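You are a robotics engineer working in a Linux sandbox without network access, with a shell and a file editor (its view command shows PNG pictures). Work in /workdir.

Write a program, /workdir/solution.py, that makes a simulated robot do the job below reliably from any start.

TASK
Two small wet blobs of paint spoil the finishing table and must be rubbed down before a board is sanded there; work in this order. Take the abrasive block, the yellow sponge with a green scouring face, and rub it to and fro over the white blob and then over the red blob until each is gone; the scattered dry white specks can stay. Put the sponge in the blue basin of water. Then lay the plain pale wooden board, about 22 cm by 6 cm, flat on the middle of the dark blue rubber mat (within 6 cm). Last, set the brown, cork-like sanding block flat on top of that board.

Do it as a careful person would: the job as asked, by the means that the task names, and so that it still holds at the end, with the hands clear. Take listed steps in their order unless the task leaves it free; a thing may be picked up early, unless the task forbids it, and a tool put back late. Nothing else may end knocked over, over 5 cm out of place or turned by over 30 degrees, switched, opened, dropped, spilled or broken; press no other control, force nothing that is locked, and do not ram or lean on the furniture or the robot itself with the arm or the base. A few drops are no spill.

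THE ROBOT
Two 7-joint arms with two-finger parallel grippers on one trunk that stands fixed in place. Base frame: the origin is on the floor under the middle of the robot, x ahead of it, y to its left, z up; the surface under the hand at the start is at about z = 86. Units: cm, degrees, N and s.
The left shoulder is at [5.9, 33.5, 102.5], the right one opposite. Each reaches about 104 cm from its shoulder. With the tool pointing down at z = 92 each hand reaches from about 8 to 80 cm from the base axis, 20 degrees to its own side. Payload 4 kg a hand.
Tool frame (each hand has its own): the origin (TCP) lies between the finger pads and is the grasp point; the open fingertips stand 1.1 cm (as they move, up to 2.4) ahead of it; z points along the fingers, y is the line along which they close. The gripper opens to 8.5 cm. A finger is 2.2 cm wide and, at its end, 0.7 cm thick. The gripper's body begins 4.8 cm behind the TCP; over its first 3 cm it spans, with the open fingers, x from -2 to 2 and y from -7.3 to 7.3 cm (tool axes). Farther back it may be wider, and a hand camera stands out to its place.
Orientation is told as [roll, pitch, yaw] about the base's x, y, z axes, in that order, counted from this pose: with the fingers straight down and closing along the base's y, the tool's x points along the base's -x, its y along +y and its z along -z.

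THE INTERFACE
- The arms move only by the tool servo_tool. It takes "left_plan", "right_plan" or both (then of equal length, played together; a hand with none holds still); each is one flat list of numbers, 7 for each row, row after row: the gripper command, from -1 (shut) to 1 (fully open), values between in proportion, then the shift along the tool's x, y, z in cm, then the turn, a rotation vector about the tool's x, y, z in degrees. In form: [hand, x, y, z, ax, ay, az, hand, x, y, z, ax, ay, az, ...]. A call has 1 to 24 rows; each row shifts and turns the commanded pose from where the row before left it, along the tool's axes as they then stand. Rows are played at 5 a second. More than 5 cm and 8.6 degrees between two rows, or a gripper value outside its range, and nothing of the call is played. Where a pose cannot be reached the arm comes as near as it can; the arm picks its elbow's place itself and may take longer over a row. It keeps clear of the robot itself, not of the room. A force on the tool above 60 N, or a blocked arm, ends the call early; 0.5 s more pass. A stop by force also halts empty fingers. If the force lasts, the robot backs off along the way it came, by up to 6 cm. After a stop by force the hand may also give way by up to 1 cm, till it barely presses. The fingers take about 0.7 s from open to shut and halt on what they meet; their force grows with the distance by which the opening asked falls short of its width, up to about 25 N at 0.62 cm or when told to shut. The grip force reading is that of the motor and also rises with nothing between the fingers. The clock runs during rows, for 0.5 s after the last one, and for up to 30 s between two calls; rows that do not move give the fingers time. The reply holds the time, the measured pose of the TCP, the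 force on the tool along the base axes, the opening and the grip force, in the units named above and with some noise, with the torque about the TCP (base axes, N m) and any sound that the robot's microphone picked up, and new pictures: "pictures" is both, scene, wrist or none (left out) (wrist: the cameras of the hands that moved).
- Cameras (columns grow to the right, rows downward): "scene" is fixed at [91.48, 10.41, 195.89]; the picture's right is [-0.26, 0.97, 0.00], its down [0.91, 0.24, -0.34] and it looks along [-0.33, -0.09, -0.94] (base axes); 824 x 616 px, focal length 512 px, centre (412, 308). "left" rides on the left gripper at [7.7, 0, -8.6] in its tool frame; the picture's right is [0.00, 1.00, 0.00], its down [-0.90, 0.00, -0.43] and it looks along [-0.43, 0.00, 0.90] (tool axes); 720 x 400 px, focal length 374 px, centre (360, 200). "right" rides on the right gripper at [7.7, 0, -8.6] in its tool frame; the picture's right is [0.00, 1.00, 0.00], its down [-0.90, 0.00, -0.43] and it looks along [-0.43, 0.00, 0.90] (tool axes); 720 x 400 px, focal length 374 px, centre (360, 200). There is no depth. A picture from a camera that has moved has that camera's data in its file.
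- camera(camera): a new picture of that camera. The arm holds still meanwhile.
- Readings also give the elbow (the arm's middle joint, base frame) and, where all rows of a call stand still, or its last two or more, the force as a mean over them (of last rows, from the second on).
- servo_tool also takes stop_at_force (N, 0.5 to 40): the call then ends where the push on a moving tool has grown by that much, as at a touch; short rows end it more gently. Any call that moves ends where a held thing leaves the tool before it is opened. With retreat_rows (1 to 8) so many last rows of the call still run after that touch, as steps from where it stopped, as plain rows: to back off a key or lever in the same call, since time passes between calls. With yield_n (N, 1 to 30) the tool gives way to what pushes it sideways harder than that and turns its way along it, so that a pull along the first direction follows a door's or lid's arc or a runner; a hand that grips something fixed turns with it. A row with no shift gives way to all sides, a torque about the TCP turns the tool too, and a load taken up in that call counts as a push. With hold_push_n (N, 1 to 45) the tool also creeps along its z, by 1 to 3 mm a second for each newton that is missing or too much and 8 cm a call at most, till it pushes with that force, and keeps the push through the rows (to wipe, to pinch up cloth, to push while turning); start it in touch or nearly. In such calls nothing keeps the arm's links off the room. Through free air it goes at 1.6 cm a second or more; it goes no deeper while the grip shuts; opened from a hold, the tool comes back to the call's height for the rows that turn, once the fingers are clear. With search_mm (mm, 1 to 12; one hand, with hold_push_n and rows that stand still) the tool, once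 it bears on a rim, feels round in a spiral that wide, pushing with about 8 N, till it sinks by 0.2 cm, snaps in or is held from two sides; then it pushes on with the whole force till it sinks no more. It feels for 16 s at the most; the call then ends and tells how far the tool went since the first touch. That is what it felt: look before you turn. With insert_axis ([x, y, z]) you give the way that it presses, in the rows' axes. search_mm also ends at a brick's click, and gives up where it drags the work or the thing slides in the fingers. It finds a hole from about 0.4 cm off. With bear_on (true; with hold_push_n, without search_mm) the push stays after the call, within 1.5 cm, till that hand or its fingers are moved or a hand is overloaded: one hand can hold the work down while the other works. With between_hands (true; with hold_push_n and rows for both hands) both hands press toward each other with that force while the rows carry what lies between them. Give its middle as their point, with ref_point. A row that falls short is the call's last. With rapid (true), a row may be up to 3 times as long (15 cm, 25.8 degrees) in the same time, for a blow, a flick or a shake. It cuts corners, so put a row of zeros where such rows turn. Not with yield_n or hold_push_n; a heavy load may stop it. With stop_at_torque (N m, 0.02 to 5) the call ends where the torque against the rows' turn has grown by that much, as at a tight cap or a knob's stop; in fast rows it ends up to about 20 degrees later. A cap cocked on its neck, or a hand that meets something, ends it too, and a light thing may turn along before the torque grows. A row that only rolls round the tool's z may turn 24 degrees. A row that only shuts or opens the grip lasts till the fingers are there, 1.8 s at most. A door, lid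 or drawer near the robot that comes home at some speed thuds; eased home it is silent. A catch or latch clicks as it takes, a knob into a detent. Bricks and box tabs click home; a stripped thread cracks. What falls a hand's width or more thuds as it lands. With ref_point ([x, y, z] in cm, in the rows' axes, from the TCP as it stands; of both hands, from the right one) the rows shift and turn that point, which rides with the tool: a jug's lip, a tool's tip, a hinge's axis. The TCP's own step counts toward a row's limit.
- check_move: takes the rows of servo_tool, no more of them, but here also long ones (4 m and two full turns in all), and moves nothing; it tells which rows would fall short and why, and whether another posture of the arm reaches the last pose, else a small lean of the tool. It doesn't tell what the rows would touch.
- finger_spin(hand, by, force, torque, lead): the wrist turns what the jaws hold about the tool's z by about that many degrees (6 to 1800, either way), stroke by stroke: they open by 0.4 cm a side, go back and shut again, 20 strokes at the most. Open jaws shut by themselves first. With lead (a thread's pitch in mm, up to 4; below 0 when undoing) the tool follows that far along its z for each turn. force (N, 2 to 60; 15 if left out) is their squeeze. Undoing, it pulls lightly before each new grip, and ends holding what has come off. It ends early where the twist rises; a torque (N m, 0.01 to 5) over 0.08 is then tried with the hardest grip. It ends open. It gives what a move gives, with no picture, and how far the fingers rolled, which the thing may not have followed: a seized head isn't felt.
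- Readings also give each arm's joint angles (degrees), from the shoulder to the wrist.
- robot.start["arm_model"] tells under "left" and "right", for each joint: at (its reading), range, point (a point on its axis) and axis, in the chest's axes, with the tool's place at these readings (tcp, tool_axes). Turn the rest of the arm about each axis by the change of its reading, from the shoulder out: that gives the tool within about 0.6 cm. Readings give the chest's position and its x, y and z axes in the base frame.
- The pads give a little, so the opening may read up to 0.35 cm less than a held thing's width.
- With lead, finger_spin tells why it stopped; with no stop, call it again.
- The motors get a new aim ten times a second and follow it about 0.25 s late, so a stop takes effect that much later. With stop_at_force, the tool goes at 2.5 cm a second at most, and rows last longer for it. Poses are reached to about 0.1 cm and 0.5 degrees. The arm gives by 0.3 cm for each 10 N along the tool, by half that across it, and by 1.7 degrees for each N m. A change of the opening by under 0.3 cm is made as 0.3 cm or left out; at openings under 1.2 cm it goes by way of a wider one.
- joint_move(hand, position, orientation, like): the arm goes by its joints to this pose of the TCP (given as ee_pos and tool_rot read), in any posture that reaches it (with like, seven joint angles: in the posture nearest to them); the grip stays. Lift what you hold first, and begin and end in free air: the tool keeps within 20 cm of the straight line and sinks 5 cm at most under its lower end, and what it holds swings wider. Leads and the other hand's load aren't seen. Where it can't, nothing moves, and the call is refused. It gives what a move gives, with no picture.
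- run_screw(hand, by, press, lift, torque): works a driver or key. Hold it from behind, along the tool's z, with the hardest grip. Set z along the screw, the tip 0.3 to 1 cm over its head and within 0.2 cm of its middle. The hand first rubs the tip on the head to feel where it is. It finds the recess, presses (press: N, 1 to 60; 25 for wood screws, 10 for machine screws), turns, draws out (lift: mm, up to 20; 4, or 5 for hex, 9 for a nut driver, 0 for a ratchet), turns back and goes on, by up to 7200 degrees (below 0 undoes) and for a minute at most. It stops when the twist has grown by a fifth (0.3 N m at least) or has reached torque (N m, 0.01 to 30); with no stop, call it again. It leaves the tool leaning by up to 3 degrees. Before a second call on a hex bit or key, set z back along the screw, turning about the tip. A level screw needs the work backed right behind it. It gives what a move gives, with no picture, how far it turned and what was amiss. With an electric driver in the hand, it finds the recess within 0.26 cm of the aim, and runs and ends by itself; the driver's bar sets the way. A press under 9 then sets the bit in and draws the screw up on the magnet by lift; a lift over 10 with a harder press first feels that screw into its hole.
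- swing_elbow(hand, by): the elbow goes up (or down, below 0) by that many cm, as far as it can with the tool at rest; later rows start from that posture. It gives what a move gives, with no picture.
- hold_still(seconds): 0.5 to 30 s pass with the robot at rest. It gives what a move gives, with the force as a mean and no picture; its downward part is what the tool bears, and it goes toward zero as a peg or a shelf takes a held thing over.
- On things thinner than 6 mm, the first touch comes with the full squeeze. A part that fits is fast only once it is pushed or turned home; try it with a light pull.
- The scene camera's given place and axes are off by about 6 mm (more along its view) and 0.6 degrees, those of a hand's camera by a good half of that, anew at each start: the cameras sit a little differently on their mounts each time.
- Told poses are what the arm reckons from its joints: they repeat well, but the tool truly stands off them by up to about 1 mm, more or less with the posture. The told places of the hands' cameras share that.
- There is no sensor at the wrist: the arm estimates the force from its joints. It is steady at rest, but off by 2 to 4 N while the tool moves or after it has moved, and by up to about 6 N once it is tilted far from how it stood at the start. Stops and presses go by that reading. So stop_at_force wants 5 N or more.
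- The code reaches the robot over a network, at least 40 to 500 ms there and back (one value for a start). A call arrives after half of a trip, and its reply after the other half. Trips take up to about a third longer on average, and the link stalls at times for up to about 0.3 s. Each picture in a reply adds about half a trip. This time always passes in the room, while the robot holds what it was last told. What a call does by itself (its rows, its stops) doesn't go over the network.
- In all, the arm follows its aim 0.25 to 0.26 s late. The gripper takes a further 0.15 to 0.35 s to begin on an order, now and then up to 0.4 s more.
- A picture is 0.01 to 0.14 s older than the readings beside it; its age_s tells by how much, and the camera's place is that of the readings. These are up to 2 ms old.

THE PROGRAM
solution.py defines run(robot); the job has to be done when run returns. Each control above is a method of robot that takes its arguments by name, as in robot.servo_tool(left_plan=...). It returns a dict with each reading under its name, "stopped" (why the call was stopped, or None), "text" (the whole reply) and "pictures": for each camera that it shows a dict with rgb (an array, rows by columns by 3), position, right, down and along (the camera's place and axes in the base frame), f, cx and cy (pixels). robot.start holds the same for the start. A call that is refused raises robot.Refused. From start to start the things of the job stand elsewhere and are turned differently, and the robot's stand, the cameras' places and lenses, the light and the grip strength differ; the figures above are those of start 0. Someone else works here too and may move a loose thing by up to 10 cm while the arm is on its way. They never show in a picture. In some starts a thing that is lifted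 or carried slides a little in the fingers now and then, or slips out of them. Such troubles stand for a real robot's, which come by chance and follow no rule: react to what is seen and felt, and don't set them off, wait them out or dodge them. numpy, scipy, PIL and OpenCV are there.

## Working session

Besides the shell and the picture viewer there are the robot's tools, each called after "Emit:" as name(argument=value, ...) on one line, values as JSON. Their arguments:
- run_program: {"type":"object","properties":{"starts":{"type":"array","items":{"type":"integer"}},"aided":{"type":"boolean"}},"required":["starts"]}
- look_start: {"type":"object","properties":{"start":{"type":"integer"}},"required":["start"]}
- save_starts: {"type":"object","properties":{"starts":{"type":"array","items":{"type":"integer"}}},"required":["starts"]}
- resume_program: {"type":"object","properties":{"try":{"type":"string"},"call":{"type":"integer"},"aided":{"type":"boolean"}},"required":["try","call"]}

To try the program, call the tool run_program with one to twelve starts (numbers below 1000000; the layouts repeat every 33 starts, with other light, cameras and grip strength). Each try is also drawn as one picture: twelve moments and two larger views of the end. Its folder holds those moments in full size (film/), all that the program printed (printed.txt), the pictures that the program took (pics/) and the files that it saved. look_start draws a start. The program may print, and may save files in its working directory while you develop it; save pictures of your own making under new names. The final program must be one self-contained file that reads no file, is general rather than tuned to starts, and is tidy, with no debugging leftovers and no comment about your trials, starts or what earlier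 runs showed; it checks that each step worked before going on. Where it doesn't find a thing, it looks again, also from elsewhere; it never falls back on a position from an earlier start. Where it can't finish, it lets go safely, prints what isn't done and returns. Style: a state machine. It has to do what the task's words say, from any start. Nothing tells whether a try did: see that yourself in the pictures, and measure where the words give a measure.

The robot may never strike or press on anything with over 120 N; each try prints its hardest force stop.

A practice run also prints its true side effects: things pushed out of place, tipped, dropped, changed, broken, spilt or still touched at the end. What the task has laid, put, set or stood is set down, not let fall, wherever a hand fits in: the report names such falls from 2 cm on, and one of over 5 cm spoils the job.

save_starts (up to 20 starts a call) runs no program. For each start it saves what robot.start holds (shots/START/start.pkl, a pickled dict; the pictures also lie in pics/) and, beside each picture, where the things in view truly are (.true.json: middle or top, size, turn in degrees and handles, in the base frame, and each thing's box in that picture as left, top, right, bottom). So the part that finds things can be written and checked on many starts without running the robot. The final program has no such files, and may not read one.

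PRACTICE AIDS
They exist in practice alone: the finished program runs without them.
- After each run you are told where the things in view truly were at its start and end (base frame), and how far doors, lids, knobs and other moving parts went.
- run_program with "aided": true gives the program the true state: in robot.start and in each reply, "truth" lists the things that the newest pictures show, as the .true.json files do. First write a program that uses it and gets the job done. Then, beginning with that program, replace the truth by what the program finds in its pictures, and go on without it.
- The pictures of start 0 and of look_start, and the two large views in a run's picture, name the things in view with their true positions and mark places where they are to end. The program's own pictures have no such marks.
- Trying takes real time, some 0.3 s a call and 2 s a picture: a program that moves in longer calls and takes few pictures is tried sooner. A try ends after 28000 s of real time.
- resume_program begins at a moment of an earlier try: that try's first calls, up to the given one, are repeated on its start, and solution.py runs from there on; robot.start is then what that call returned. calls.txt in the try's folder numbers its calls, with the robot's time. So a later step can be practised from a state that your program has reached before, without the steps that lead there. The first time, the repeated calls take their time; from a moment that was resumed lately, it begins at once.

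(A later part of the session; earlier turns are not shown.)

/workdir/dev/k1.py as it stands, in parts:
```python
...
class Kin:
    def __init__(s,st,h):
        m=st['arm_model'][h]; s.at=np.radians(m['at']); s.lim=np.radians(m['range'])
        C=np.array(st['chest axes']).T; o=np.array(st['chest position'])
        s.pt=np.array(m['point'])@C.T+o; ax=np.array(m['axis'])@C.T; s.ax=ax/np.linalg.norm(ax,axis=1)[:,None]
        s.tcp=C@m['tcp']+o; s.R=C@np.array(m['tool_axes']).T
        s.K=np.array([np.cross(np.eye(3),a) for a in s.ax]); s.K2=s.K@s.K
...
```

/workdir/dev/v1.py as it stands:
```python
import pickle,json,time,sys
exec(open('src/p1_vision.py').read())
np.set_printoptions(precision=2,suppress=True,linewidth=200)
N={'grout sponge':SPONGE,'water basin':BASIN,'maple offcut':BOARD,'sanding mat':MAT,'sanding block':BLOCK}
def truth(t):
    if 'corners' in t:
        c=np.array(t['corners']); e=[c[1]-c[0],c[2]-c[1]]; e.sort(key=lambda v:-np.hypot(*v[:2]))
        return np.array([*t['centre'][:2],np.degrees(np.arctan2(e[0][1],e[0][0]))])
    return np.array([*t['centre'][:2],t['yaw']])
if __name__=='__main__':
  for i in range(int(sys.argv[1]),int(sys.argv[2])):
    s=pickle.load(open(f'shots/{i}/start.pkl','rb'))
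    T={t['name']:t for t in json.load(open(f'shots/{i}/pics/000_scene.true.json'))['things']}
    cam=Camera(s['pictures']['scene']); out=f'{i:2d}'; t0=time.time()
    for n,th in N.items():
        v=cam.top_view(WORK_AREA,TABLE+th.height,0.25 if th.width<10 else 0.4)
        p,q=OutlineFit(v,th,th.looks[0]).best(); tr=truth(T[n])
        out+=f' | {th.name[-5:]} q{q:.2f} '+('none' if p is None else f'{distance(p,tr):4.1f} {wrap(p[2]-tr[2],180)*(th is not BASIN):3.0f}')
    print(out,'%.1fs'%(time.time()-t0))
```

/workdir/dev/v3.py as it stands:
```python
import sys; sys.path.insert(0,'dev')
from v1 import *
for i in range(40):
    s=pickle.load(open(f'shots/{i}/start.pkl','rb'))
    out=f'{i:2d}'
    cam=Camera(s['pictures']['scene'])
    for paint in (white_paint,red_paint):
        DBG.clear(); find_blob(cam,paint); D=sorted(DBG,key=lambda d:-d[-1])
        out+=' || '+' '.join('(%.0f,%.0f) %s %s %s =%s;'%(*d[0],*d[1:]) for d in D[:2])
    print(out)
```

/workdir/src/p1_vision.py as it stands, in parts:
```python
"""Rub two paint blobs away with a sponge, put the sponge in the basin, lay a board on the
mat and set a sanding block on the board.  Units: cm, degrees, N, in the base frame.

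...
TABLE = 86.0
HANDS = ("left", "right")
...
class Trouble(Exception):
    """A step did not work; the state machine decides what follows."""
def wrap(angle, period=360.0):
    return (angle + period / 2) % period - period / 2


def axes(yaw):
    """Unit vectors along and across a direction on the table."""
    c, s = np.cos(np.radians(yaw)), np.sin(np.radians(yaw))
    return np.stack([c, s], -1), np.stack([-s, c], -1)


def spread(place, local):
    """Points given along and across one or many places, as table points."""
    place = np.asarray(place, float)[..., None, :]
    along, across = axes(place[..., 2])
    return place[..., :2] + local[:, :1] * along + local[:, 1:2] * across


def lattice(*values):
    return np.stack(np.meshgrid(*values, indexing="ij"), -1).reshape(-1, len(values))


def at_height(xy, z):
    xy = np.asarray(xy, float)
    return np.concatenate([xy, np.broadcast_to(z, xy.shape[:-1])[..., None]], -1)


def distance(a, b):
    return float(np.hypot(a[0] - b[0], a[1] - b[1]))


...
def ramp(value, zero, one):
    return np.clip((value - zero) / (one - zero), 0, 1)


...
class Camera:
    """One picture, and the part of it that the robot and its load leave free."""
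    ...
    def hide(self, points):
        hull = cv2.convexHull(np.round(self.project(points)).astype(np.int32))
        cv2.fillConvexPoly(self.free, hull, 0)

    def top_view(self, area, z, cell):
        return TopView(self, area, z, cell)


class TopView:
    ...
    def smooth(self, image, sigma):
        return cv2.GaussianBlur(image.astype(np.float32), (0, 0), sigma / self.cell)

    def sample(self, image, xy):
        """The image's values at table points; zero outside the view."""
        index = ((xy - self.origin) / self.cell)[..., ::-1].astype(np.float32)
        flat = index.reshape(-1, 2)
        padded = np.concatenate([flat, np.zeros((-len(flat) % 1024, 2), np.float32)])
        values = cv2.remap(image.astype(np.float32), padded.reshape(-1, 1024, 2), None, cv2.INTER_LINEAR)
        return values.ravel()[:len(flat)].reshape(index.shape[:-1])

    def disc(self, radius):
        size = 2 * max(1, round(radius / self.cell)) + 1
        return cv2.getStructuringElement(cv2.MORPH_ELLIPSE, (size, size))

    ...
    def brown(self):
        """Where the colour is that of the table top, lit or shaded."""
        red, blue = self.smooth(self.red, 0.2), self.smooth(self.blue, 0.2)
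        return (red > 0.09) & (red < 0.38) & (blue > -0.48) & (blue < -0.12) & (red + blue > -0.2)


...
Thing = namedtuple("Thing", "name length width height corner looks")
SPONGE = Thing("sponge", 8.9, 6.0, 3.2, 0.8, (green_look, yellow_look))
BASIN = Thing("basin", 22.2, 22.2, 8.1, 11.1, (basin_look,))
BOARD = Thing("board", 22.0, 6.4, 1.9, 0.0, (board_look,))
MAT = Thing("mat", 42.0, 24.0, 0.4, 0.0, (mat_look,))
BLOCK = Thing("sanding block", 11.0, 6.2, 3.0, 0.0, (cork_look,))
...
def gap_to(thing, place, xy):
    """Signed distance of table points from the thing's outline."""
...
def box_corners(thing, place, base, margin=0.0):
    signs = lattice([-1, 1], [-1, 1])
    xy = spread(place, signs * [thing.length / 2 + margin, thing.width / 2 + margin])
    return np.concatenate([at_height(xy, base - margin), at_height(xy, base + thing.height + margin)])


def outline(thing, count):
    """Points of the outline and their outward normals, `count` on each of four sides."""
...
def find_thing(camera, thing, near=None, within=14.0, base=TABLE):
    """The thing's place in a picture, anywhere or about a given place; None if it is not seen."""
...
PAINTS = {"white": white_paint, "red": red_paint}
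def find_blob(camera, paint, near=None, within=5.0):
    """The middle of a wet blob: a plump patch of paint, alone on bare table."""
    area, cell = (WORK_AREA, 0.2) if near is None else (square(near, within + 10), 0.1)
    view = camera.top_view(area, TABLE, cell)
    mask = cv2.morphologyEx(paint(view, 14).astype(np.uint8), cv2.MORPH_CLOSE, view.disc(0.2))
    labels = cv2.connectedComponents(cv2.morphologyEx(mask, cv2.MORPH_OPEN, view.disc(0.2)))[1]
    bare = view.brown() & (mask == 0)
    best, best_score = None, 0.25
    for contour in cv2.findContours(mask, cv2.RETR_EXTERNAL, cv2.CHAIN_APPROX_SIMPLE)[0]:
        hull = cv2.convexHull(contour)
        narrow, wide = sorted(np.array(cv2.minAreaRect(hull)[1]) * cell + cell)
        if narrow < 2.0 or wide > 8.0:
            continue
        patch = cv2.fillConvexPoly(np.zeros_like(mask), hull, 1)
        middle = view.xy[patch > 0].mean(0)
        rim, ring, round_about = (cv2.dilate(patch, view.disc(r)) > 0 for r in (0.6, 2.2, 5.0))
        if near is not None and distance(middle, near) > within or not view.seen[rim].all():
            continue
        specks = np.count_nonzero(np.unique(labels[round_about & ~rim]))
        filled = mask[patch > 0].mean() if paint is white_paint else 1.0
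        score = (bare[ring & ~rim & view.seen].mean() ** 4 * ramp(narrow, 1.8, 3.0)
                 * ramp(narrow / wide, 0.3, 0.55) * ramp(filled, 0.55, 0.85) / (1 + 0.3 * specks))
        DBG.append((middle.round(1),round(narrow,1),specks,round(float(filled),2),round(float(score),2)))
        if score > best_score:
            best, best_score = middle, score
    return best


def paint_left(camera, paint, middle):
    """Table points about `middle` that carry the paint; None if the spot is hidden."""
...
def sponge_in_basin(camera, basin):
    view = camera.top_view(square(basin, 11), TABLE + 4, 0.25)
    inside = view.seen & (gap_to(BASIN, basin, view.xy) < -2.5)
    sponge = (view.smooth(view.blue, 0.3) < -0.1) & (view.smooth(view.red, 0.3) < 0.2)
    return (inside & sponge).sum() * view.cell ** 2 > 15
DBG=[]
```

```bash
cd /workdir; python3 - <<'E'
s=open('src/p1_vision.py').read()
s=s.replace('''        filled = mask[patch > 0].mean() if paint is white_paint else 1.0
        score = (bare[ring & ~rim & view.seen].mean() ** 4 * ramp(narrow, 1.8, 3.0)
                 * ramp(narrow / wide, 0.3, 0.55) * ramp(filled, 0.55, 0.85) / (1 + 0.3 * specks))
        DBG.append((middle.round(1),round(narrow,1),specks,round(float(filled),2),round(float(score),2)))
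''','''        score = (bare[ring & ~rim & view.seen].mean() ** 4 * ramp(narrow, 1.9, 3.2)
                 * ramp(narrow / wide, 0.3, 0.55) / (1 + 0.3 * specks))
        if paint is white_paint:
            tint = np.median((view.red - view.blue)[patch > 0])
            score *= ramp(mask[patch > 0].mean(), 0.6, 0.88) * ramp(tint, 0.38, 0.26)
        DBG.append((middle.round(1),round(narrow,1),specks,0,round(float(score),2)))
''').replace("best, best_score = None, 0.25","best, best_score = None, 0.4")
open('src/p1_vision.py','w').write(s)
E
python3 dev/v3.py | awk '{print}' | grep -o '=[0-9.]*' | sort | uniq -c | tail -6
cat > src/p2_plan.py <<'E'


# ---------------------------------------------------------------- planning

OPEN = 8.5
SPONGE_SQUEEZE = 3.6
HAND_LENGTH = 31.0
SAFE_HEIGHT = TABLE + 26
LOW_CARRY, HIGH_CARRY = 4.3, 10.3

# Balls (x, y, z, radius) in the tool frame that roughly fill the open hand and its camera.
HAND_BALLS = np.array([[0, 4.8, -0.5, 1.1], [0, -4.8, -0.5, 1.1], [0, 5.5, -5.5, 1.9], [0, -5.5, -5.5, 1.9],
                       [0, 0, -10, 4.0], [0, 0, -17, 4.7], [0, 0, -24, 4.7], [0, 0, -HAND_LENGTH, 6.0],
                       [7.7, 2.5, -10, 2.5], [7.7, -2.5, -10, 2.5]])
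TRUNK_BALLS = np.array([[0, 0, z, 4.0] for z in range(80, 171, 8)])


def tool_axes(poses):
    """The tool's axes, as columns, for one or many poses."""
    poses = np.asarray(poses, float)
    (ahead, left), tilt = axes(poses[..., 3]), np.radians(poses[..., 4])
    c, s = np.cos(tilt), np.sin(tilt)
    return np.stack([at_height(ahead * c[..., None], s), at_height(-left, 0.0),
                     at_height(ahead * s[..., None], -c)], -1)


def pose_with(point, at, heading, tilt):
    """The pose in which a base-frame point lies at `at` in the tool frame."""
    pose = np.array([*point, heading, tilt], float)
    pose[:3] -= tool_axes(pose) @ at
    return pose


def raised(pose, by):
    return pose + [0, 0, by, 0, 0]


def tip_reach(opening):
    return float(np.interp(opening, [0, 3.7, 4.6, 6.4, OPEN], [2.4, 2.25, 2.15, 1.7, 1.1]))


def tip_depth(opening, tilt):
    """How far the fingertips stand below the TCP."""
    return tip_reach(opening) * np.cos(np.radians(tilt)) + 1.15 * np.sin(np.radians(tilt))


def grip_pose(thing, xy, base, heading, tilt):
    """The pose that grips a thing whose middle is at xy and whose underside is at `base`."""
    opening = SPONGE_SQUEEZE if thing is SPONGE else thing.width
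    tips_above = 0.25 if thing is BOARD else 0.9
    behind = (tip_reach(opening) - 1.2) * np.sin(np.radians(tilt))
    xy = np.asarray(xy[:2]) - behind * axes(heading)[0]
    return np.array([*xy, base + tips_above + tip_depth(opening, tilt), heading, tilt])


def look_pose(thing, xy, base, heading, tilt):
    """The pose from which the empty hand's camera looks squarely at a thing."""
    return pose_with([*xy[:2], base + thing.height], [-2.5, 0, 14.5], heading, tilt)


class Arm:
    """An arm's kinematics, for many postures at once."""

    def __init__(self, start, hand):
        model = start["arm_model"][hand]
        chest, origin = np.array(start["chest axes"]).T, np.array(start["chest position"])
        self.at, self.limits = np.radians(model["at"]), np.radians(model["range"]).T
        self.points = np.array(model["point"]) @ chest.T + origin
        self.spins = np.array(model["axis"]) @ chest.T
        self.spins /= np.linalg.norm(self.spins, axis=1, keepdims=True)
        self.cross = np.array([np.cross(np.eye(3), spin) for spin in self.spins])
        self.tcp, self.tool = chest @ model["tcp"] + origin, chest @ np.array(model["tool_axes"]).T
        self.shoulder = self.points[1]
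        self.post = np.array([[*self.points[0, :2], self.shoulder[2] - drop, 6.0] for drop in (0, 9, 18)])

    def forward(self, joints):
        """TCP, tool axes, and the point and axis of each joint."""
        turn, shift = np.tile(np.eye(3), (len(joints), 1, 1)), np.zeros((len(joints), 3))
        points, spins = np.empty((2, len(joints), 7, 3))
        for i, cross in enumerate(self.cross):
            points[:, i], spins[:, i] = turn @ self.points[i] + shift, turn @ self.spins[i]
            angle = (joints[:, i] - self.at[i])[:, None, None]
            turn = turn @ (np.eye(3) + np.sin(angle) * cross + (1 - np.cos(angle)) * (cross @ cross))
            shift = points[:, i] - turn @ self.points[i]
        return turn @ self.tcp + shift, turn @ self.tool, points, spins

    def step(self, joints, poses, free=1.0, damping=1.0):
        """The least joint motion toward the poses, as the servo makes it, and the error before it."""
        tcp, tool, points, spins = self.forward(joints)
        twist = Rotation.from_matrix(tool_axes(poses) @ tool.transpose(0, 2, 1)).as_rotvec()
        error = np.concatenate([poses[:, :3] - tcp, 30 * twist], 1)
        rates = np.concatenate([np.cross(spins, tcp[:, None] - points), 30 * spins], 2) * np.reshape(free, (-1, 1))
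        square_rates = rates.transpose(0, 2, 1) @ rates + damping * np.eye(6)
        change = (rates @ np.linalg.solve(square_rates, error[..., None]))[..., 0]
        change /= np.maximum(1, np.abs(change).max(1, keepdims=True) / 0.5)
        return joints + change, np.linalg.norm(error, axis=1)

    def postures(self, poses):
        """Elbow-up postures for each pose: several elbow swings, with the wrist either way."""
        swings = np.radians([-60, -30, 0, 30, 60])
        poses = np.repeat(poses, len(swings), axis=0)
        out = self.wrist(poses) - self.shoulder
        joints = np.tile(np.radians([0, 30, 0, 90, 0, 55, 0]), (len(poses), 1))
        joints[:, 0] = np.arctan2(out[:, 1], out[:, 0]) * np.sign(self.spins[0, 2])
        joints[:, 2] = np.resize(swings, len(poses))
        for i in range(24):
            joints, _ = self.step(joints, poses, [1, 1, i > 19, 1, 1, 1, 1], 20.0 if i < 12 else 1.0)
        flipped = joints * [1, 1, 1, 1, 1, -1, 1] + np.radians([0, 0, 0, 0, 180, 0, 180])
        return wrap(np.stack([joints, flipped], 1), 2 * np.pi).reshape(-1, 2 * len(swings), 7)

    def wrist(self, poses):
        return poses[..., :3] - HAND_LENGTH * tool_axes(poses)[..., 2]

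    def drawn_in(self, pose, reach=68.0):
        """A free-air pose, moved toward the shoulder until the arm reaches it with ease."""
        out = self.wrist(pose) - self.shoulder
        level = np.hypot(*out[:2])
        excess = max(0.0, level - np.sqrt(max(reach ** 2 - out[2] ** 2, 0.0)))
        return pose - np.array([*out[:2] * excess / level, 0, 0, 0])

    def overhead(self, pose):
        """The pose at a safe height from which a lower one is entered."""
        return self.drawn_in(raised(pose, max(0.0, SAFE_HEIGHT - pose[2])))

    def balls(self, joints):
        """Balls that fill the arm from the upper arm to the palm."""
        tcp, _, points, _ = self.forward(joints)
        shoulder, elbow, wrist = points[:, 1], points[:, 3], points[:, 5]
        centres = [(shoulder + elbow) / 2, elbow, (elbow + wrist) / 2, wrist,
                   0.35 * tcp + 0.65 * wrist, 0.75 * tcp + 0.25 * wrist]
        return at_height(np.stack(centres, 1), np.array([5.5, 6.5, 5.0, 6.5, 5.0, 7.0]))


class Room:
    """What the arm has to keep clear of: the known things, and all else that is not bare table."""

    def __init__(self, camera, things):
        self.things, self.eye = things, camera.position
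        self.view = view = camera.top_view((-30, 140, -110, 110), TABLE, 0.5)
        clutter = ~view.brown()
        for thing, place in things:
            corners = self.on_table(box_corners(thing, place, TABLE, 1.5))
            pixels = np.round((corners - view.origin) / view.cell)[:, ::-1].astype(np.int32)
            clutter &= cv2.fillConvexPoly(np.ones(clutter.shape, np.uint8), cv2.convexHull(pixels), 0) > 0
        clutter = cv2.morphologyEx(clutter.astype(np.uint8), cv2.MORPH_OPEN, view.disc(1.0))
        self.clutter = view.smooth(np.where(view.seen, cv2.dilate(clutter, view.disc(1.5)), 0.5), 1.5)

    def on_table(self, points):
        """Where the scene camera sees the table behind these points."""
        stretch = (self.eye[2] - TABLE) / np.maximum(self.eye[2] - points[..., 2:], 1)
        return self.eye[:2] + (points[..., :2] - self.eye[:2]) * stretch

    def risk(self, balls, ignore=()):
        """How likely each ball is to meet something."""
        height = balls[..., 2] - balls[..., 3] - TABLE
        risk = self.view.sample(self.clutter, self.on_table(balls[..., :3])) * ramp(height, 24, 0) ** 3
        for thing, place in self.things:
            if thing not in ignore:
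                gap = gap_to(thing, place, balls[..., :2])
                gap = (np.abs(gap + 0.3) - 0.3 if thing is BASIN else gap) - balls[..., 3]
                risk = risk + 2 * ramp(np.maximum(gap, 1.5 * (height - thing.height)), 2.0, -1.5) ** 2
        return risk


def waypoints(routes):
    """Poses closely spaced along routes of key poses; the first axis runs along the way."""
    way = [routes[:, 0]]
    for leg in range(routes.shape[1] - 1):
        change = routes[:, leg + 1] - routes[:, leg]
        count = max(np.linalg.norm(change[:, :3], axis=1).max() / 5, np.abs(change[:, 3:]).max() / 12, 1)
        way += [routes[:, leg] + share * change for share in np.linspace(0, 1, int(np.ceil(count)) + 1)[1:]]
    return np.array(way)


def ball_gaps(balls, others):
    apart = np.linalg.norm(balls[..., None, :3] - others[..., None, :, :3], axis=-1)
    return (apart - balls[..., None, 3] - others[..., None, :, 3]).min((-1, -2))


class Planner:
    """Rates an arm's routes by playing them through on its model."""

    def __init__(self, arm, room, joints, other_arm):
        self.arm, self.room, self.joints = arm, room, joints
        self.fixed = np.concatenate([TRUNK_BALLS, other_arm])

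    def clearance_cost(self, routes, load=None, loaded_from=0, ignore=()):
        """How close the hand, and its load from a key pose on, come to the things about."""
        way = waypoints(routes)
        centres = way[..., None, :3] + HAND_BALLS[:, :3] @ np.swapaxes(tool_axes(way), -1, -2)
        cost = self.room.risk(at_height(centres, HAND_BALLS[:, 3]), ignore).max(0).sum(-1)
        if load is not None:
            way = waypoints(routes[:, loaded_from:])
            rim = spread(way[..., [0, 1, 3]], outline(load, 2)[0])
            under = way[..., 2:3] - grip_pose(load, (0, 0), 0.0, 0.0, 0.0)[2]
            cost += self.room.risk(at_height(at_height(rim, under), 0.0), ignore).max(0).sum(-1) / 2
        return cost

    def posture_cost(self, joints):
        arm = self.arm
        margin = np.degrees(np.minimum(joints - arm.limits[0], arm.limits[1] - joints))
        margin[:, 3] = np.minimum(margin[:, 3] + 8, np.degrees(joints[:, 3]) - 12)
        balls = arm.balls(joints)
        gap = np.minimum(ball_gaps(balls, self.fixed), ball_gaps(balls[:, 3:], arm.post))
        elbow = balls[:, 1, 2] - TABLE
        cost = 3 * ramp(margin, 24, 4) ** 2 @ np.ones(7) + 4 * ramp(gap, 9, 1) ** 2 + 2 * ramp(elbow, 34, 14) ** 2
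        cost += self.room.risk(balls[:, :3]).sum(-1)
        return np.where((margin.min(1) < 3) | (gap < 1) | (elbow < 14), np.inf, cost)

    def motion_cost(self, routes, joints):
        """The cost of the postures on each route, beginning with the given ones."""
        cost = np.full(len(routes), np.inf)
        alive, worst, effort = np.arange(len(routes)), np.zeros(len(routes)), np.zeros(len(routes))
        for index, poses in enumerate(waypoints(routes)):
            before = joints
            for _ in range(3):
                joints, error = self.arm.step(joints, poses[alive])
            swing = np.degrees(np.abs(joints - before))
            effort += swing.sum(1) / 900
            now = self.posture_cost(joints) + 3 * ramp(swing.max(1), 14, 35) ** 2
            worst = np.maximum(worst, now) if index else np.where(now < np.inf, now / 2, 10.0)
            keep = np.isfinite(worst) & (error < 0.6)
            alive, joints, worst, effort = alive[keep], joints[keep], worst[keep], effort[keep]
            if not len(alive):
                break
        cost[alive] = worst + effort
        return cost

    def rate_onward(self, routes, cost):
        """The total cost of routes that begin at the present pose."""
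        return cost + self.motion_cost(routes, np.tile(self.joints, (len(routes), 1)))

    def rate_afresh(self, routes, cost, most=140):
        """The total cost of routes whose first posture is free, and the best such posture for each."""
        stretch = np.linalg.norm(self.arm.wrist(waypoints(routes)) - self.arm.shoulder, axis=-1)
        promise = cost + 3 * ramp(stretch.max(0), 69, 73) ** 2 + 3 * ramp(stretch.min(0), 36, 26) ** 2
        promise[(stretch.max(0) > 72.8) | (stretch.min(0) < 26)] = np.inf
        chosen = np.argsort(promise)[:min(most, np.isfinite(promise).sum())]
        total, first = np.full(len(routes), np.inf), np.zeros((len(routes), 7))
        if len(chosen):
            entries, which = np.unique(routes[chosen, 0], axis=0, return_inverse=True)
            postures = self.arm.postures(entries)[which.ravel()]
            joints = postures.reshape(-1, 7)
            costs = self.motion_cost(np.repeat(routes[chosen], postures.shape[1], axis=0), joints)
            costs += np.degrees(np.abs(joints - self.joints)).sum(1) / 900
            costs[~np.isfinite(self.posture_cost(joints))] = np.inf
            costs = costs.reshape(len(chosen), -1)
            total[chosen] = cost[chosen] + costs.min(1)
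            first[chosen] = postures[np.arange(len(chosen)), costs.argmin(1)]
        return total, first
E
```

```text
      1 =0.27
      1 =0.28
      1 =0.3
      3 =0.32
      2 =0.34
     80 =1.0
```

```bash
cd /workdir; cat > src/p3_body.py <<'E'


# ---------------------------------------------------------------- moving

class Lost(Trouble):
    """The held thing has left the hand."""


class Body:
    """The robot's calls, with the commanded pose and the load of each hand."""

    def __init__(self, robot):
        self.robot, self.reading = robot, dict(robot.start)
        self.arms = {hand: Arm(robot.start, hand) for hand in HANDS}
        self.opening, self.load = dict.fromkeys(HANDS, OPEN), dict.fromkeys(HANDS)
        self.pose, self.aim = {}, {}
        self.scene_offset = np.zeros(3)
        for hand in HANDS:
            self.take_bearings(hand)

    def call(self, control, **arguments):
        try:
            reply = getattr(self.robot, control)(**arguments)
        except self.robot.Refused as refusal:
            raise Trouble(f"{control} was refused: {refusal}") from refusal
        self.reading.update(reply)
        return reply

    def joints(self, hand):
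        return np.radians(self.reading[f"{hand}_joint angles"])

    def measured(self, hand):
        turn = Rotation.from_euler("xyz", self.reading[f"{hand}_tool_rot"], degrees=True).as_matrix()
        return np.array(self.reading[f"{hand}_ee_pos"], float), turn * [-1, 1, -1]

    def take_bearings(self, hand):
        """Takes the measured pose for the commanded one."""
        position, tool = self.aim[hand] = self.measured(hand)
        heading, tilt = np.degrees(np.arctan2([tool[0, 1], tool[2, 0]], [-tool[1, 1], -tool[2, 2]]))
        self.pose[hand] = np.array([*position, heading, tilt])

    def aim_at(self, hand, pose):
        self.pose[hand] = np.array(pose, float)
        self.aim[hand] = self.pose[hand][:3], tool_axes(pose)

    def check_arrival(self, hand):
        (position, tool), (aim, aim_tool) = self.measured(hand), self.aim[hand]
        turn = np.degrees(Rotation.from_matrix(tool.T @ aim_tool).magnitude())
        if np.linalg.norm(position - aim) > 1.3 or turn > 4:
            self.take_bearings(hand)
            raise Trouble(f"the {hand} hand fell short of its pose")

    def holds(self, hand, thing):
        opening, force = self.reading[f"{hand}_opening"], self.reading[f"{hand}_grip_force"]
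        if thing is SPONGE:
            return force > 2.5 and opening < SPONGE_SQUEEZE + 1
        return force > 5 and abs(opening - thing.width) < 0.7

    def check_load(self, hand):
        thing = self.load[hand]
        if thing is not None and not self.holds(hand, thing):
            self.load[hand] = None
            raise Lost(f"the {thing.name} has left the hand")

    def play(self, hand, poses, **options):
        """One servo call through the poses; gives the reason if it was stopped."""
        rows = []
        for pose in poses:
            position, tool = self.aim[hand]
            turn = Rotation.from_matrix(tool.T @ tool_axes(pose)).as_rotvec(degrees=True)
            rows += [2 * self.opening[hand] / OPEN - 1, *tool.T @ (pose[:3] - position), *turn]
            self.aim_at(hand, pose)
        try:
            return self.call("servo_tool", **{f"{hand}_plan": [float(v) for v in rows]}, **options)["stopped"]
        except Trouble:
            self.take_bearings(hand)
            raise

    def steps_to(self, hand, keys, pace):
        poses = [self.pose[hand]]
        for key in keys:
            start, change = poses[-1], key - poses[-1]
            count = max(np.linalg.norm(change[:3]) / pace, np.hypot(*change[3:]) / min(2.4 * pace, 7), 1)
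            poses += [start + share * change for share in np.linspace(0, 1, int(np.ceil(count)) + 1)[1:]]
        return poses[1:]

    def glide(self, hand, *keys, pace=3.0):
        """Moves through key poses at `pace` cm a row."""
        poses = self.steps_to(hand, keys, pace)
        for first in range(0, len(poses), 24):
            stopped = self.play(hand, poses[first:first + 24])
            if stopped:
                self.take_bearings(hand)
            self.check_load(hand)
            if stopped:
                raise Trouble(stopped)
            self.check_arrival(hand)

    def lower(self, hand, z, force):
        """Goes slowly down to z or to a touch; gives the height of the touch, or None."""
        poses = self.steps_to(hand, [raised(self.pose[hand], z - self.pose[hand][2])], 0.35)
        for first in range(0, len(poses), 24):
            stopped = self.play(hand, poses[first:first + 24], stop_at_force=force)
            if stopped:
                self.aim_at(hand, raised(self.pose[hand], self.measured(hand)[0][2] - self.pose[hand][2]))
            self.check_load(hand)
            if stopped:
                return self.pose[hand][2]
        return None

    def jump(self, hand, pose, joints):
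        """Goes by the joints to a high pose, in the given posture."""
        orientation = Rotation.from_matrix(tool_axes(pose) * [-1, 1, -1]).as_euler("xyz", degrees=True)
        reply = self.call("joint_move", hand=hand, position=pose[:3].tolist(),
                          orientation=orientation.tolist(), like=np.degrees(joints).tolist())
        if reply["stopped"]:
            self.take_bearings(hand)
            raise Trouble(reply["stopped"])
        self.aim_at(hand, pose)
        self.check_arrival(hand)

    def set_opening(self, hand, opening):
        self.opening[hand] = opening
        self.play(hand, [self.pose[hand]] * 2)

    def release(self, hand, opening=OPEN):
        self.load[hand] = None
        self.set_opening(hand, opening)

    def upward_force(self, hand):
        reply = self.call("hold_still", seconds=0.6)
        return reply.get(f"{hand}_mean force", reply[f"{hand}_wrist_force"])[2]

    def rise(self, hand):
        """Goes straight up out of what is about, then to a safe height."""
        pose = self.pose[hand]
        if pose[2] < SAFE_HEIGHT - 1:
            clear = raised(pose, np.clip(TABLE + 14 - pose[2], 0, 12))
            self.glide(hand, self.arms[hand].drawn_in(clear, 71.5), self.arms[hand].overhead(pose))

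    def park(self, hand):
        """Takes the hand up and aside, out of the scene camera's and the other arm's way."""
        arm = self.arms[hand]
        pose = np.array([arm.shoulder[0] + 26, arm.shoulder[1] * 1.35, TABLE + 36, 0, 0])
        if np.linalg.norm(self.pose[hand][:3] - pose[:3]) > 2:
            self.rise(hand)
            postures = arm.postures(pose[None])[0]
            self.jump(hand, pose, postures[np.abs(postures[:, [2, 4, 6]]).sum(1).argmin()])

    def picture(self, name):
        """A new picture of the scene camera or of a hand's camera."""
        camera = Camera(self.call("camera", camera=name)["pictures"][name])
        if name == "scene":
            camera.position = camera.position + self.scene_offset
        for hand in HANDS:
            for part in self.parts(hand, name == "scene") if name in (hand, "scene") else ():
                camera.hide(part)
        return camera

    def parts(self, hand, whole_arm):
        """Point sets whose hulls cover the fingers and the load, and the arm if asked for."""
        position, tool = self.measured(hand)
        half = self.reading[f"{hand}_opening"] / 2
        finger = np.concatenate([lattice([-1.5, 1.5], [half - 0.5, half + 1.3], [tip_reach(2 * half) + 0.4]),
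                                 lattice([-2.4, 2.4], [half - 0.5, 8.0], [-3.0, -5.0])])
        parts = [position + (finger * [1, side, 1]) @ tool.T for side in (-1, 1)]
        thing, pose = self.load[hand], self.pose[hand]
        if thing is not None:
            held_at = grip_pose(thing, (0, 0), 0.0, pose[3], pose[4])
            parts.append(box_corners(thing, [*pose[:2] - held_at[:2], pose[3]], pose[2] - held_at[2], 0.9))
        if whole_arm:
            points = self.arms[hand].forward(self.joints(hand)[None])[2][0]
            chain = [points[1], points[3], points[5], position - 9 * tool[:, 2],
                     position + tool @ [5.5, 0, -10]]
            ball = np.concatenate([np.eye(3), -np.eye(3), lattice(*[[-0.58, 0.58]] * 3)]) * 6.0
            parts += [np.concatenate([a + ball, b + ball]) for a, b in zip(chain, chain[1:])]
        return parts
E
cat > src/p4_job.py <<'E'


# ---------------------------------------------------------------- the job

BLOB = Thing("blob", 5.5, 5.5, 0.3, 2.75, ())
BASIN_FLOOR = TABLE + 0.3
HOVER = 4.5
TURNS = np.arange(-195.0, 196.0, 15.0)
CARRIES = (LOW_CARRY, HIGH_CARRY)
SPONGE_TILTS = (0, 12, 24, 35)
TILTS = (0, 15, 30, 40, 48, 55)

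# Ends of the strokes, along and across the sponge: a middle lane and one on either side.
STROKES = np.array([[3, 0], [-3, 0], [3, 0], [-3, 0], [3, 1.5], [-3, 1.5], [3, 1.5], [-3, 0],
                    [3, -1.5], [-3, -1.5], [3, -1.5], [-3, 0], [0, 0]], float)

Plan = namedtuple("Plan", "cost hand route joints")


def shifted(pose, offsets):
    """The pose moved level by offsets along and across its heading."""
    return [np.array([*xy, *pose[2:]]) for xy in spread(pose[[0, 1, 3]], np.asarray(offsets, float))]


def side_look(xy, z, heading, tilt, side):
    """The pose from which the camera sees a point beside the hand's load."""
    return pose_with([*xy[:2], z], [0.5, 13 * side, 13], heading, tilt)


class Job:
    """The state machine: each state does one step, checks it and names the next state."""

    ATTEMPTS = 8

    def __init__(self, robot):
        self.body = Body(robot)
        self.places, self.blobs = {}, {}
        self.room = self.hand = self.taken_from = None
        self.to_do = ["rub the white blob away", "rub the red blob away", "put the sponge in the basin",
                      "lay the board on the mat", "set the sanding block on the board"]

    def run(self):
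        state, failures = self.find_blobs, {}
        while state is not None:
            print(f"{self.body.reading['t']:.0f} s: {state.__name__}")
            try:
                state = state()
            except Trouble as trouble:
                print(f"  trouble: {trouble}")
                count = failures[state.__name__] = failures.get(state.__name__, 0) + 1
                state = self.recover(state, count) if count < self.ATTEMPTS else None
        self.stand_clear()
        print("Not done: " + "; ".join(self.to_do) if self.to_do else "The job is done.")

    def recover(self, state, failures):
        """Frees the hand after a failed step, and names the state to go on with."""
        hand = self.hand
        try:
            if hand is not None and self.body.load[hand] is not None:
                if failures % 3:
                    self.body.glide(hand, self.lifted(LOW_CARRY), pace=1.5)
                    return state
                self.put_back()
            elif hand is not None:
                self.body.release(hand)
        except Trouble as trouble:
            print(f"  trouble: {trouble}")
            if self.body.load[hand] is not None:
                return state
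        return {self.rub_white: self.take_sponge, self.rub_red: self.take_sponge,
                self.dunk_sponge: self.check_sponge, self.lay_board: self.take_board,
                self.set_block: self.take_block}.get(state, state)

    def stand_clear(self):
        for hand in HANDS:
            try:
                if self.body.load[hand] is not None:
                    self.put_back()
                self.body.park(hand)
            except Trouble as trouble:
                print(f"  trouble: {trouble}")

    def tick_off(self, word):
        self.to_do = [step for step in self.to_do if word not in step]

    # ---- finding things

    def base_under(self, thing, xy):
        """The height on which the thing would lie at xy."""
        base = TABLE
        for support in {BOARD: (MAT,), BLOCK: (MAT, BOARD), SPONGE: (MAT, BOARD)}.get(thing, ()):
            place = self.places.get(support)
            if place is not None and gap_to(support, place, np.asarray(xy[:2])) < 0:
                base = self.base_under(support, place) + support.height
        if thing is SPONGE and BASIN in self.places and distance(self.places[BASIN], xy) < BASIN.corner:
            base = BASIN_FLOOR
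        return base

    def spot(self, camera, thing, near, within=14.0):
        return find_thing(camera, thing, near, within, self.base_under(thing, near))

    def glance(self, *things):
        """Follows things that have been moved, in a new scene picture."""
        camera = self.body.picture("scene")
        for thing in things:
            place = self.spot(camera, thing, self.places[thing]) if thing in self.places else None
            if place is not None:
                self.places[thing] = place

    def survey(self, *needed):
        """Parks both arms and finds the things on the table; gives the scene picture."""
        for hand in HANDS:
            self.body.park(hand)
        camera = self.body.picture("scene")
        before, self.places = self.places, {}
        for thing in (MAT, BASIN, BOARD, BLOCK, SPONGE):
            if thing is SPONGE and not any("sponge" in step for step in self.to_do):
                continue
            place = self.spot(camera, thing, before[thing]) if thing in before else None
            place = find_thing(camera, thing) if place is None else place
            if place is not None:
                self.places[thing] = place
        self.room = Room(camera, list(self.places.items()))
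        for thing in needed:
            if thing not in self.places:
                self.places[thing] = self.search(thing.name, lambda view, sought=thing: find_thing(view, sought))
        return camera

    def search(self, name, finder):
        """Looks over the table with the hand cameras until the finder has something."""
        for xy in lattice([42, 66, 88], [0, 30, -30]):
            result = finder(self.peek(xy, 38))
            if result is not None:
                self.body.park(self.hand)
                return result
        raise Trouble(f"the {name} is not to be seen")

    def peek(self, xy, away):
        """A hand camera's picture of a point on the table."""
        poses = [pose_with([*xy, TABLE], [7.7 - 0.38 * away, 0, 0.92 * away - 8.6], heading, tilt)
                 for heading in range(-90, 91, 30) for tilt in (20, 35, 50)]
        plans = []
        for hand in HANDS:
            routes = np.array([[self.body.arms[hand].overhead(pose), pose] for pose in poses])
            planner = self.planner(hand)
            plans += self.plans_from(hand, planner, routes, planner.clearance_cost(routes))
        self.enter(plans)
        return self.body.picture(self.hand)

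    # ---- planning

    def planner(self, hand, extra=()):
        other = HANDS[1 - HANDS.index(hand)]
        other_arm = self.body.arms[other]
        balls = np.concatenate([other_arm.post, other_arm.balls(self.body.joints(other)[None])[0]])
        self.room.things = [*self.places.items(), *extra]
        return Planner(self.body.arms[hand], self.room, self.body.joints(hand), balls)

    @staticmethod
    def plans_from(hand, planner, routes, cost, most=140):
        total, joints = planner.rate_afresh(routes, cost, most)
        return [Plan(total[i], hand, routes[i], joints[i]) for i in np.flatnonzero(np.isfinite(total))]

    def pick_keys(self, hand, thing, heading, tilt):
        """Key poses from overhead to the grip on a thing."""
        place = self.places[thing]
        base = self.base_under(thing, place)
        look, grip = look_pose(thing, place, base, heading, tilt), grip_pose(thing, place, base, heading, tilt)
        return [self.body.arms[hand].overhead(look), look, raised(grip, HOVER), grip]

    def haul_plans(self, thing, target, base, heading_cost, most=140):
        """Ways to take a thing to a target; `heading_cost` rates its direction there."""
        plans, yaw = [], self.places[thing][2]
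        for hand in HANDS:
            routes, extra = [], []
            for heading, tilt in lattice([yaw, yaw + 180], TILTS):
                keys = self.pick_keys(hand, thing, heading, tilt)
                for turn, carry in lattice(TURNS, CARRIES):
                    end = grip_pose(thing, target, base, heading + turn, tilt)
                    height = grip_pose(thing, target, TABLE + carry, heading, tilt)[2]
                    routes.append(keys + [raised(keys[-1], height - keys[-1][2]), raised(end, height - end[2]), end,
                                          look_pose(thing, target, base, heading + turn, tilt)])
                    extra.append((tilt / 55) ** 2 + 0.04 * carry + heading_cost(heading + turn))
            routes, planner = np.array(routes), self.planner(hand)
            cost = planner.clearance_cost(routes, thing, 3, (thing, MAT, BOARD)) + extra
            plans += self.plans_from(hand, planner, routes, cost, most)
        return plans

    def wet_stops(self):
        """Where the sponge still has to go: (place, base, height at which it gets there)."""
        stops = [(self.blobs[colour], TABLE, LOW_CARRY) for colour in PAINTS if colour in self.blobs]
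        return stops + [(self.places[BASIN], BASIN_FLOOR, HIGH_CARRY)]

    @staticmethod
    def sponge_keys(start, stops, heading):
        """Key poses that take the sponge from a pose down on each of the stops."""
        keys = [start]
        for xy, base, carry in stops:
            down = grip_pose(SPONGE, xy, base, heading, start[4])
            over = raised(down, TABLE + carry - base)
            keys += [raised(keys[-1], over[2] - keys[-1][2]), over, down]
        return keys[1:]

    def sponge_plans(self):
        plans, yaw = [], self.places[SPONGE][2]
        for hand in HANDS:
            routes = []
            for heading, tilt in lattice([yaw, yaw + 180], SPONGE_TILTS):
                keys = self.pick_keys(hand, SPONGE, heading, tilt)
                routes += [keys + self.sponge_keys(keys[-1], self.wet_stops(), heading + turn) for turn in TURNS[1::2]]
            routes, planner = np.array(routes), self.planner(hand)
            cost = planner.clearance_cost(routes, ignore=(SPONGE,)) + 1.5 * routes[:, 0, 4] / 35
            plans += self.plans_from(hand, planner, routes, cost)
        return plans

    def choose_onward(self, routes, extra_cost, sequels=None, extra_things=(), ignore=()):
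        """The index of the best route for the loaded hand; sequels have to be in reach after them."""
        planner, thing, routes = self.planner(self.hand, extra_things), self.body.load[self.hand], np.array(routes)
        cost = planner.clearance_cost(routes, thing, 1, (thing, *ignore)) + extra_cost
        total = planner.rate_onward(routes, cost)
        if sequels is not None:
            total = np.minimum(total + 5, planner.rate_onward(np.concatenate([routes, sequels], 1), cost))
        if not np.isfinite(total.min()):
            raise Trouble(f"no way on with the {thing.name}")
        return int(total.argmin())

    # ---- taking and setting down

    def enter(self, plans):
        """Takes the best plan's hand to its second key pose, and gives that plan."""
        refusal = Trouble("no arm reaches")
        for plan in sorted(plans, key=lambda plan: plan.cost)[:8]:
            self.hand = plan.hand
            self.body.park(HANDS[1 - HANDS.index(plan.hand)])
            self.body.rise(plan.hand)
            try:
                self.body.jump(plan.hand, plan.route[0], plan.joints)
            except Trouble as trouble:
                refusal = trouble
                continue
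            self.body.glide(plan.hand, plan.route[1])
            return plan
        raise refusal

    def take(self, thing, plans):
        """Looks at the thing from ever closer, grips it and lifts it a little."""
        heading, tilt = self.enter(plans).route[1, 3:]
        body, hand, expected = self.body, self.hand, self.places[thing]
        for look in range(4):
            seen = self.spot(body.picture(hand), thing, self.places[thing])
            if seen is None:
                raise Trouble(f"the hand camera does not see the {thing.name}")
            before, self.places[thing] = self.places[thing], seen
            if distance(seen, expected) > 5 or abs(wrap(seen[2] - expected[2], 180)) > 15:
                raise Trouble(f"the {thing.name} is not where it was")
            base = self.base_under(thing, seen)
            grip = grip_pose(thing, seen, base, heading + wrap(seen[2] - heading, 180), tilt)
            body.glide(hand, raised(grip, HOVER), pace=2.0)
            if look and distance(seen, before) < 1.0:
                break
        if thing is BOARD:
            grip = self.feel_for_table(grip, base)
        else:
            touch = body.lower(hand, grip[2], 7)
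            if touch is not None and touch > grip[2] + 0.5:
                raise Trouble(f"a finger met something above the {thing.name}")
        body.glide(hand, grip, pace=0.5)
        body.set_opening(hand, SPONGE_SQUEEZE if thing is SPONGE else 0.0)
        if not body.holds(hand, thing):
            raise Trouble(f"the fingers did not close on the {thing.name}")
        body.load[hand], self.taken_from = thing, grip
        body.glide(hand, self.lifted(LOW_CARRY), pace=1.0)

    def feel_for_table(self, grip, base):
        """Touches down beside a thin thing with open fingers; gives the grip pose that follows."""
        expected = base + tip_depth(OPEN, grip[4])
        touch = self.body.lower(self.hand, expected - 0.7, 6)
        if touch is not None and touch > expected + 0.9:
            touch = self.body.lower(self.hand, expected - 0.7, 8)
        if touch is None:
            return grip
        if touch > expected + 0.9:
            raise Trouble("a finger met something above the table")
        return raised(grip, touch - expected - 0.1)

    def lifted(self, carry):
        """The present pose with the load's underside at least `carry` above the table."""
        pose = self.body.pose[self.hand]
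        height = grip_pose(self.body.load[self.hand], pose, TABLE + carry, *pose[3:])[2]
        return raised(pose, max(0.0, height - pose[2]))

    def set_down(self, rest, slack, opening=OPEN):
        """Lowers the load until it bears at the height `rest`, or at most `slack` higher, and lets go."""
        body, hand = self.body, self.hand
        name = body.load[hand].name
        touch = body.lower(hand, rest - 0.9, 6)
        if touch is not None and touch > rest + 0.6:
            touch = body.lower(hand, rest - 0.9, 9)
        if touch is None:
            raise Trouble(f"nothing bears the {name}")
        if touch > rest + slack:
            raise Trouble(f"the {name} met something on the way down")
        body.release(hand, opening)
        body.glide(hand, raised(body.pose[hand], HOVER), pace=1.2)

    def put_back(self):
        """Sets the load down where it was taken from."""
        body, hand = self.body, self.hand
        body.glide(hand, self.lifted(LOW_CARRY), pace=1.5)
        pose = body.pose[hand]
        turn = wrap(self.taken_from[3] - pose[3], 180)
        body.glide(hand, np.array([*self.taken_from[:2], pose[2], pose[3] + turn, pose[4]]), pace=2.0)
        body.lower(hand, self.taken_from[2] - 0.9, 7)
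        body.release(hand)
        body.glide(hand, raised(body.pose[hand], HOVER), pace=1.2)

    # ---- rubbing

    def press_sponge(self, rub):
        """Presses the sponge on the table with the fingertips clear of it; gives the pose for that."""
        body, hand = self.body, self.hand
        body.glide(hand, raised(rub, 2.2), pace=2.0)
        free = body.upward_force(hand)
        for depth in (-0.15, 0.1, 0.3, 0.5):
            touch = body.lower(hand, rub[2] - depth, 16)
            if touch is not None and touch > rub[2] + 1.5:
                raise Trouble("the sponge met something above the table")
            if touch is not None or body.upward_force(hand) - free > 5:
                break
        return body.pose[hand]

    def rub(self, colour):
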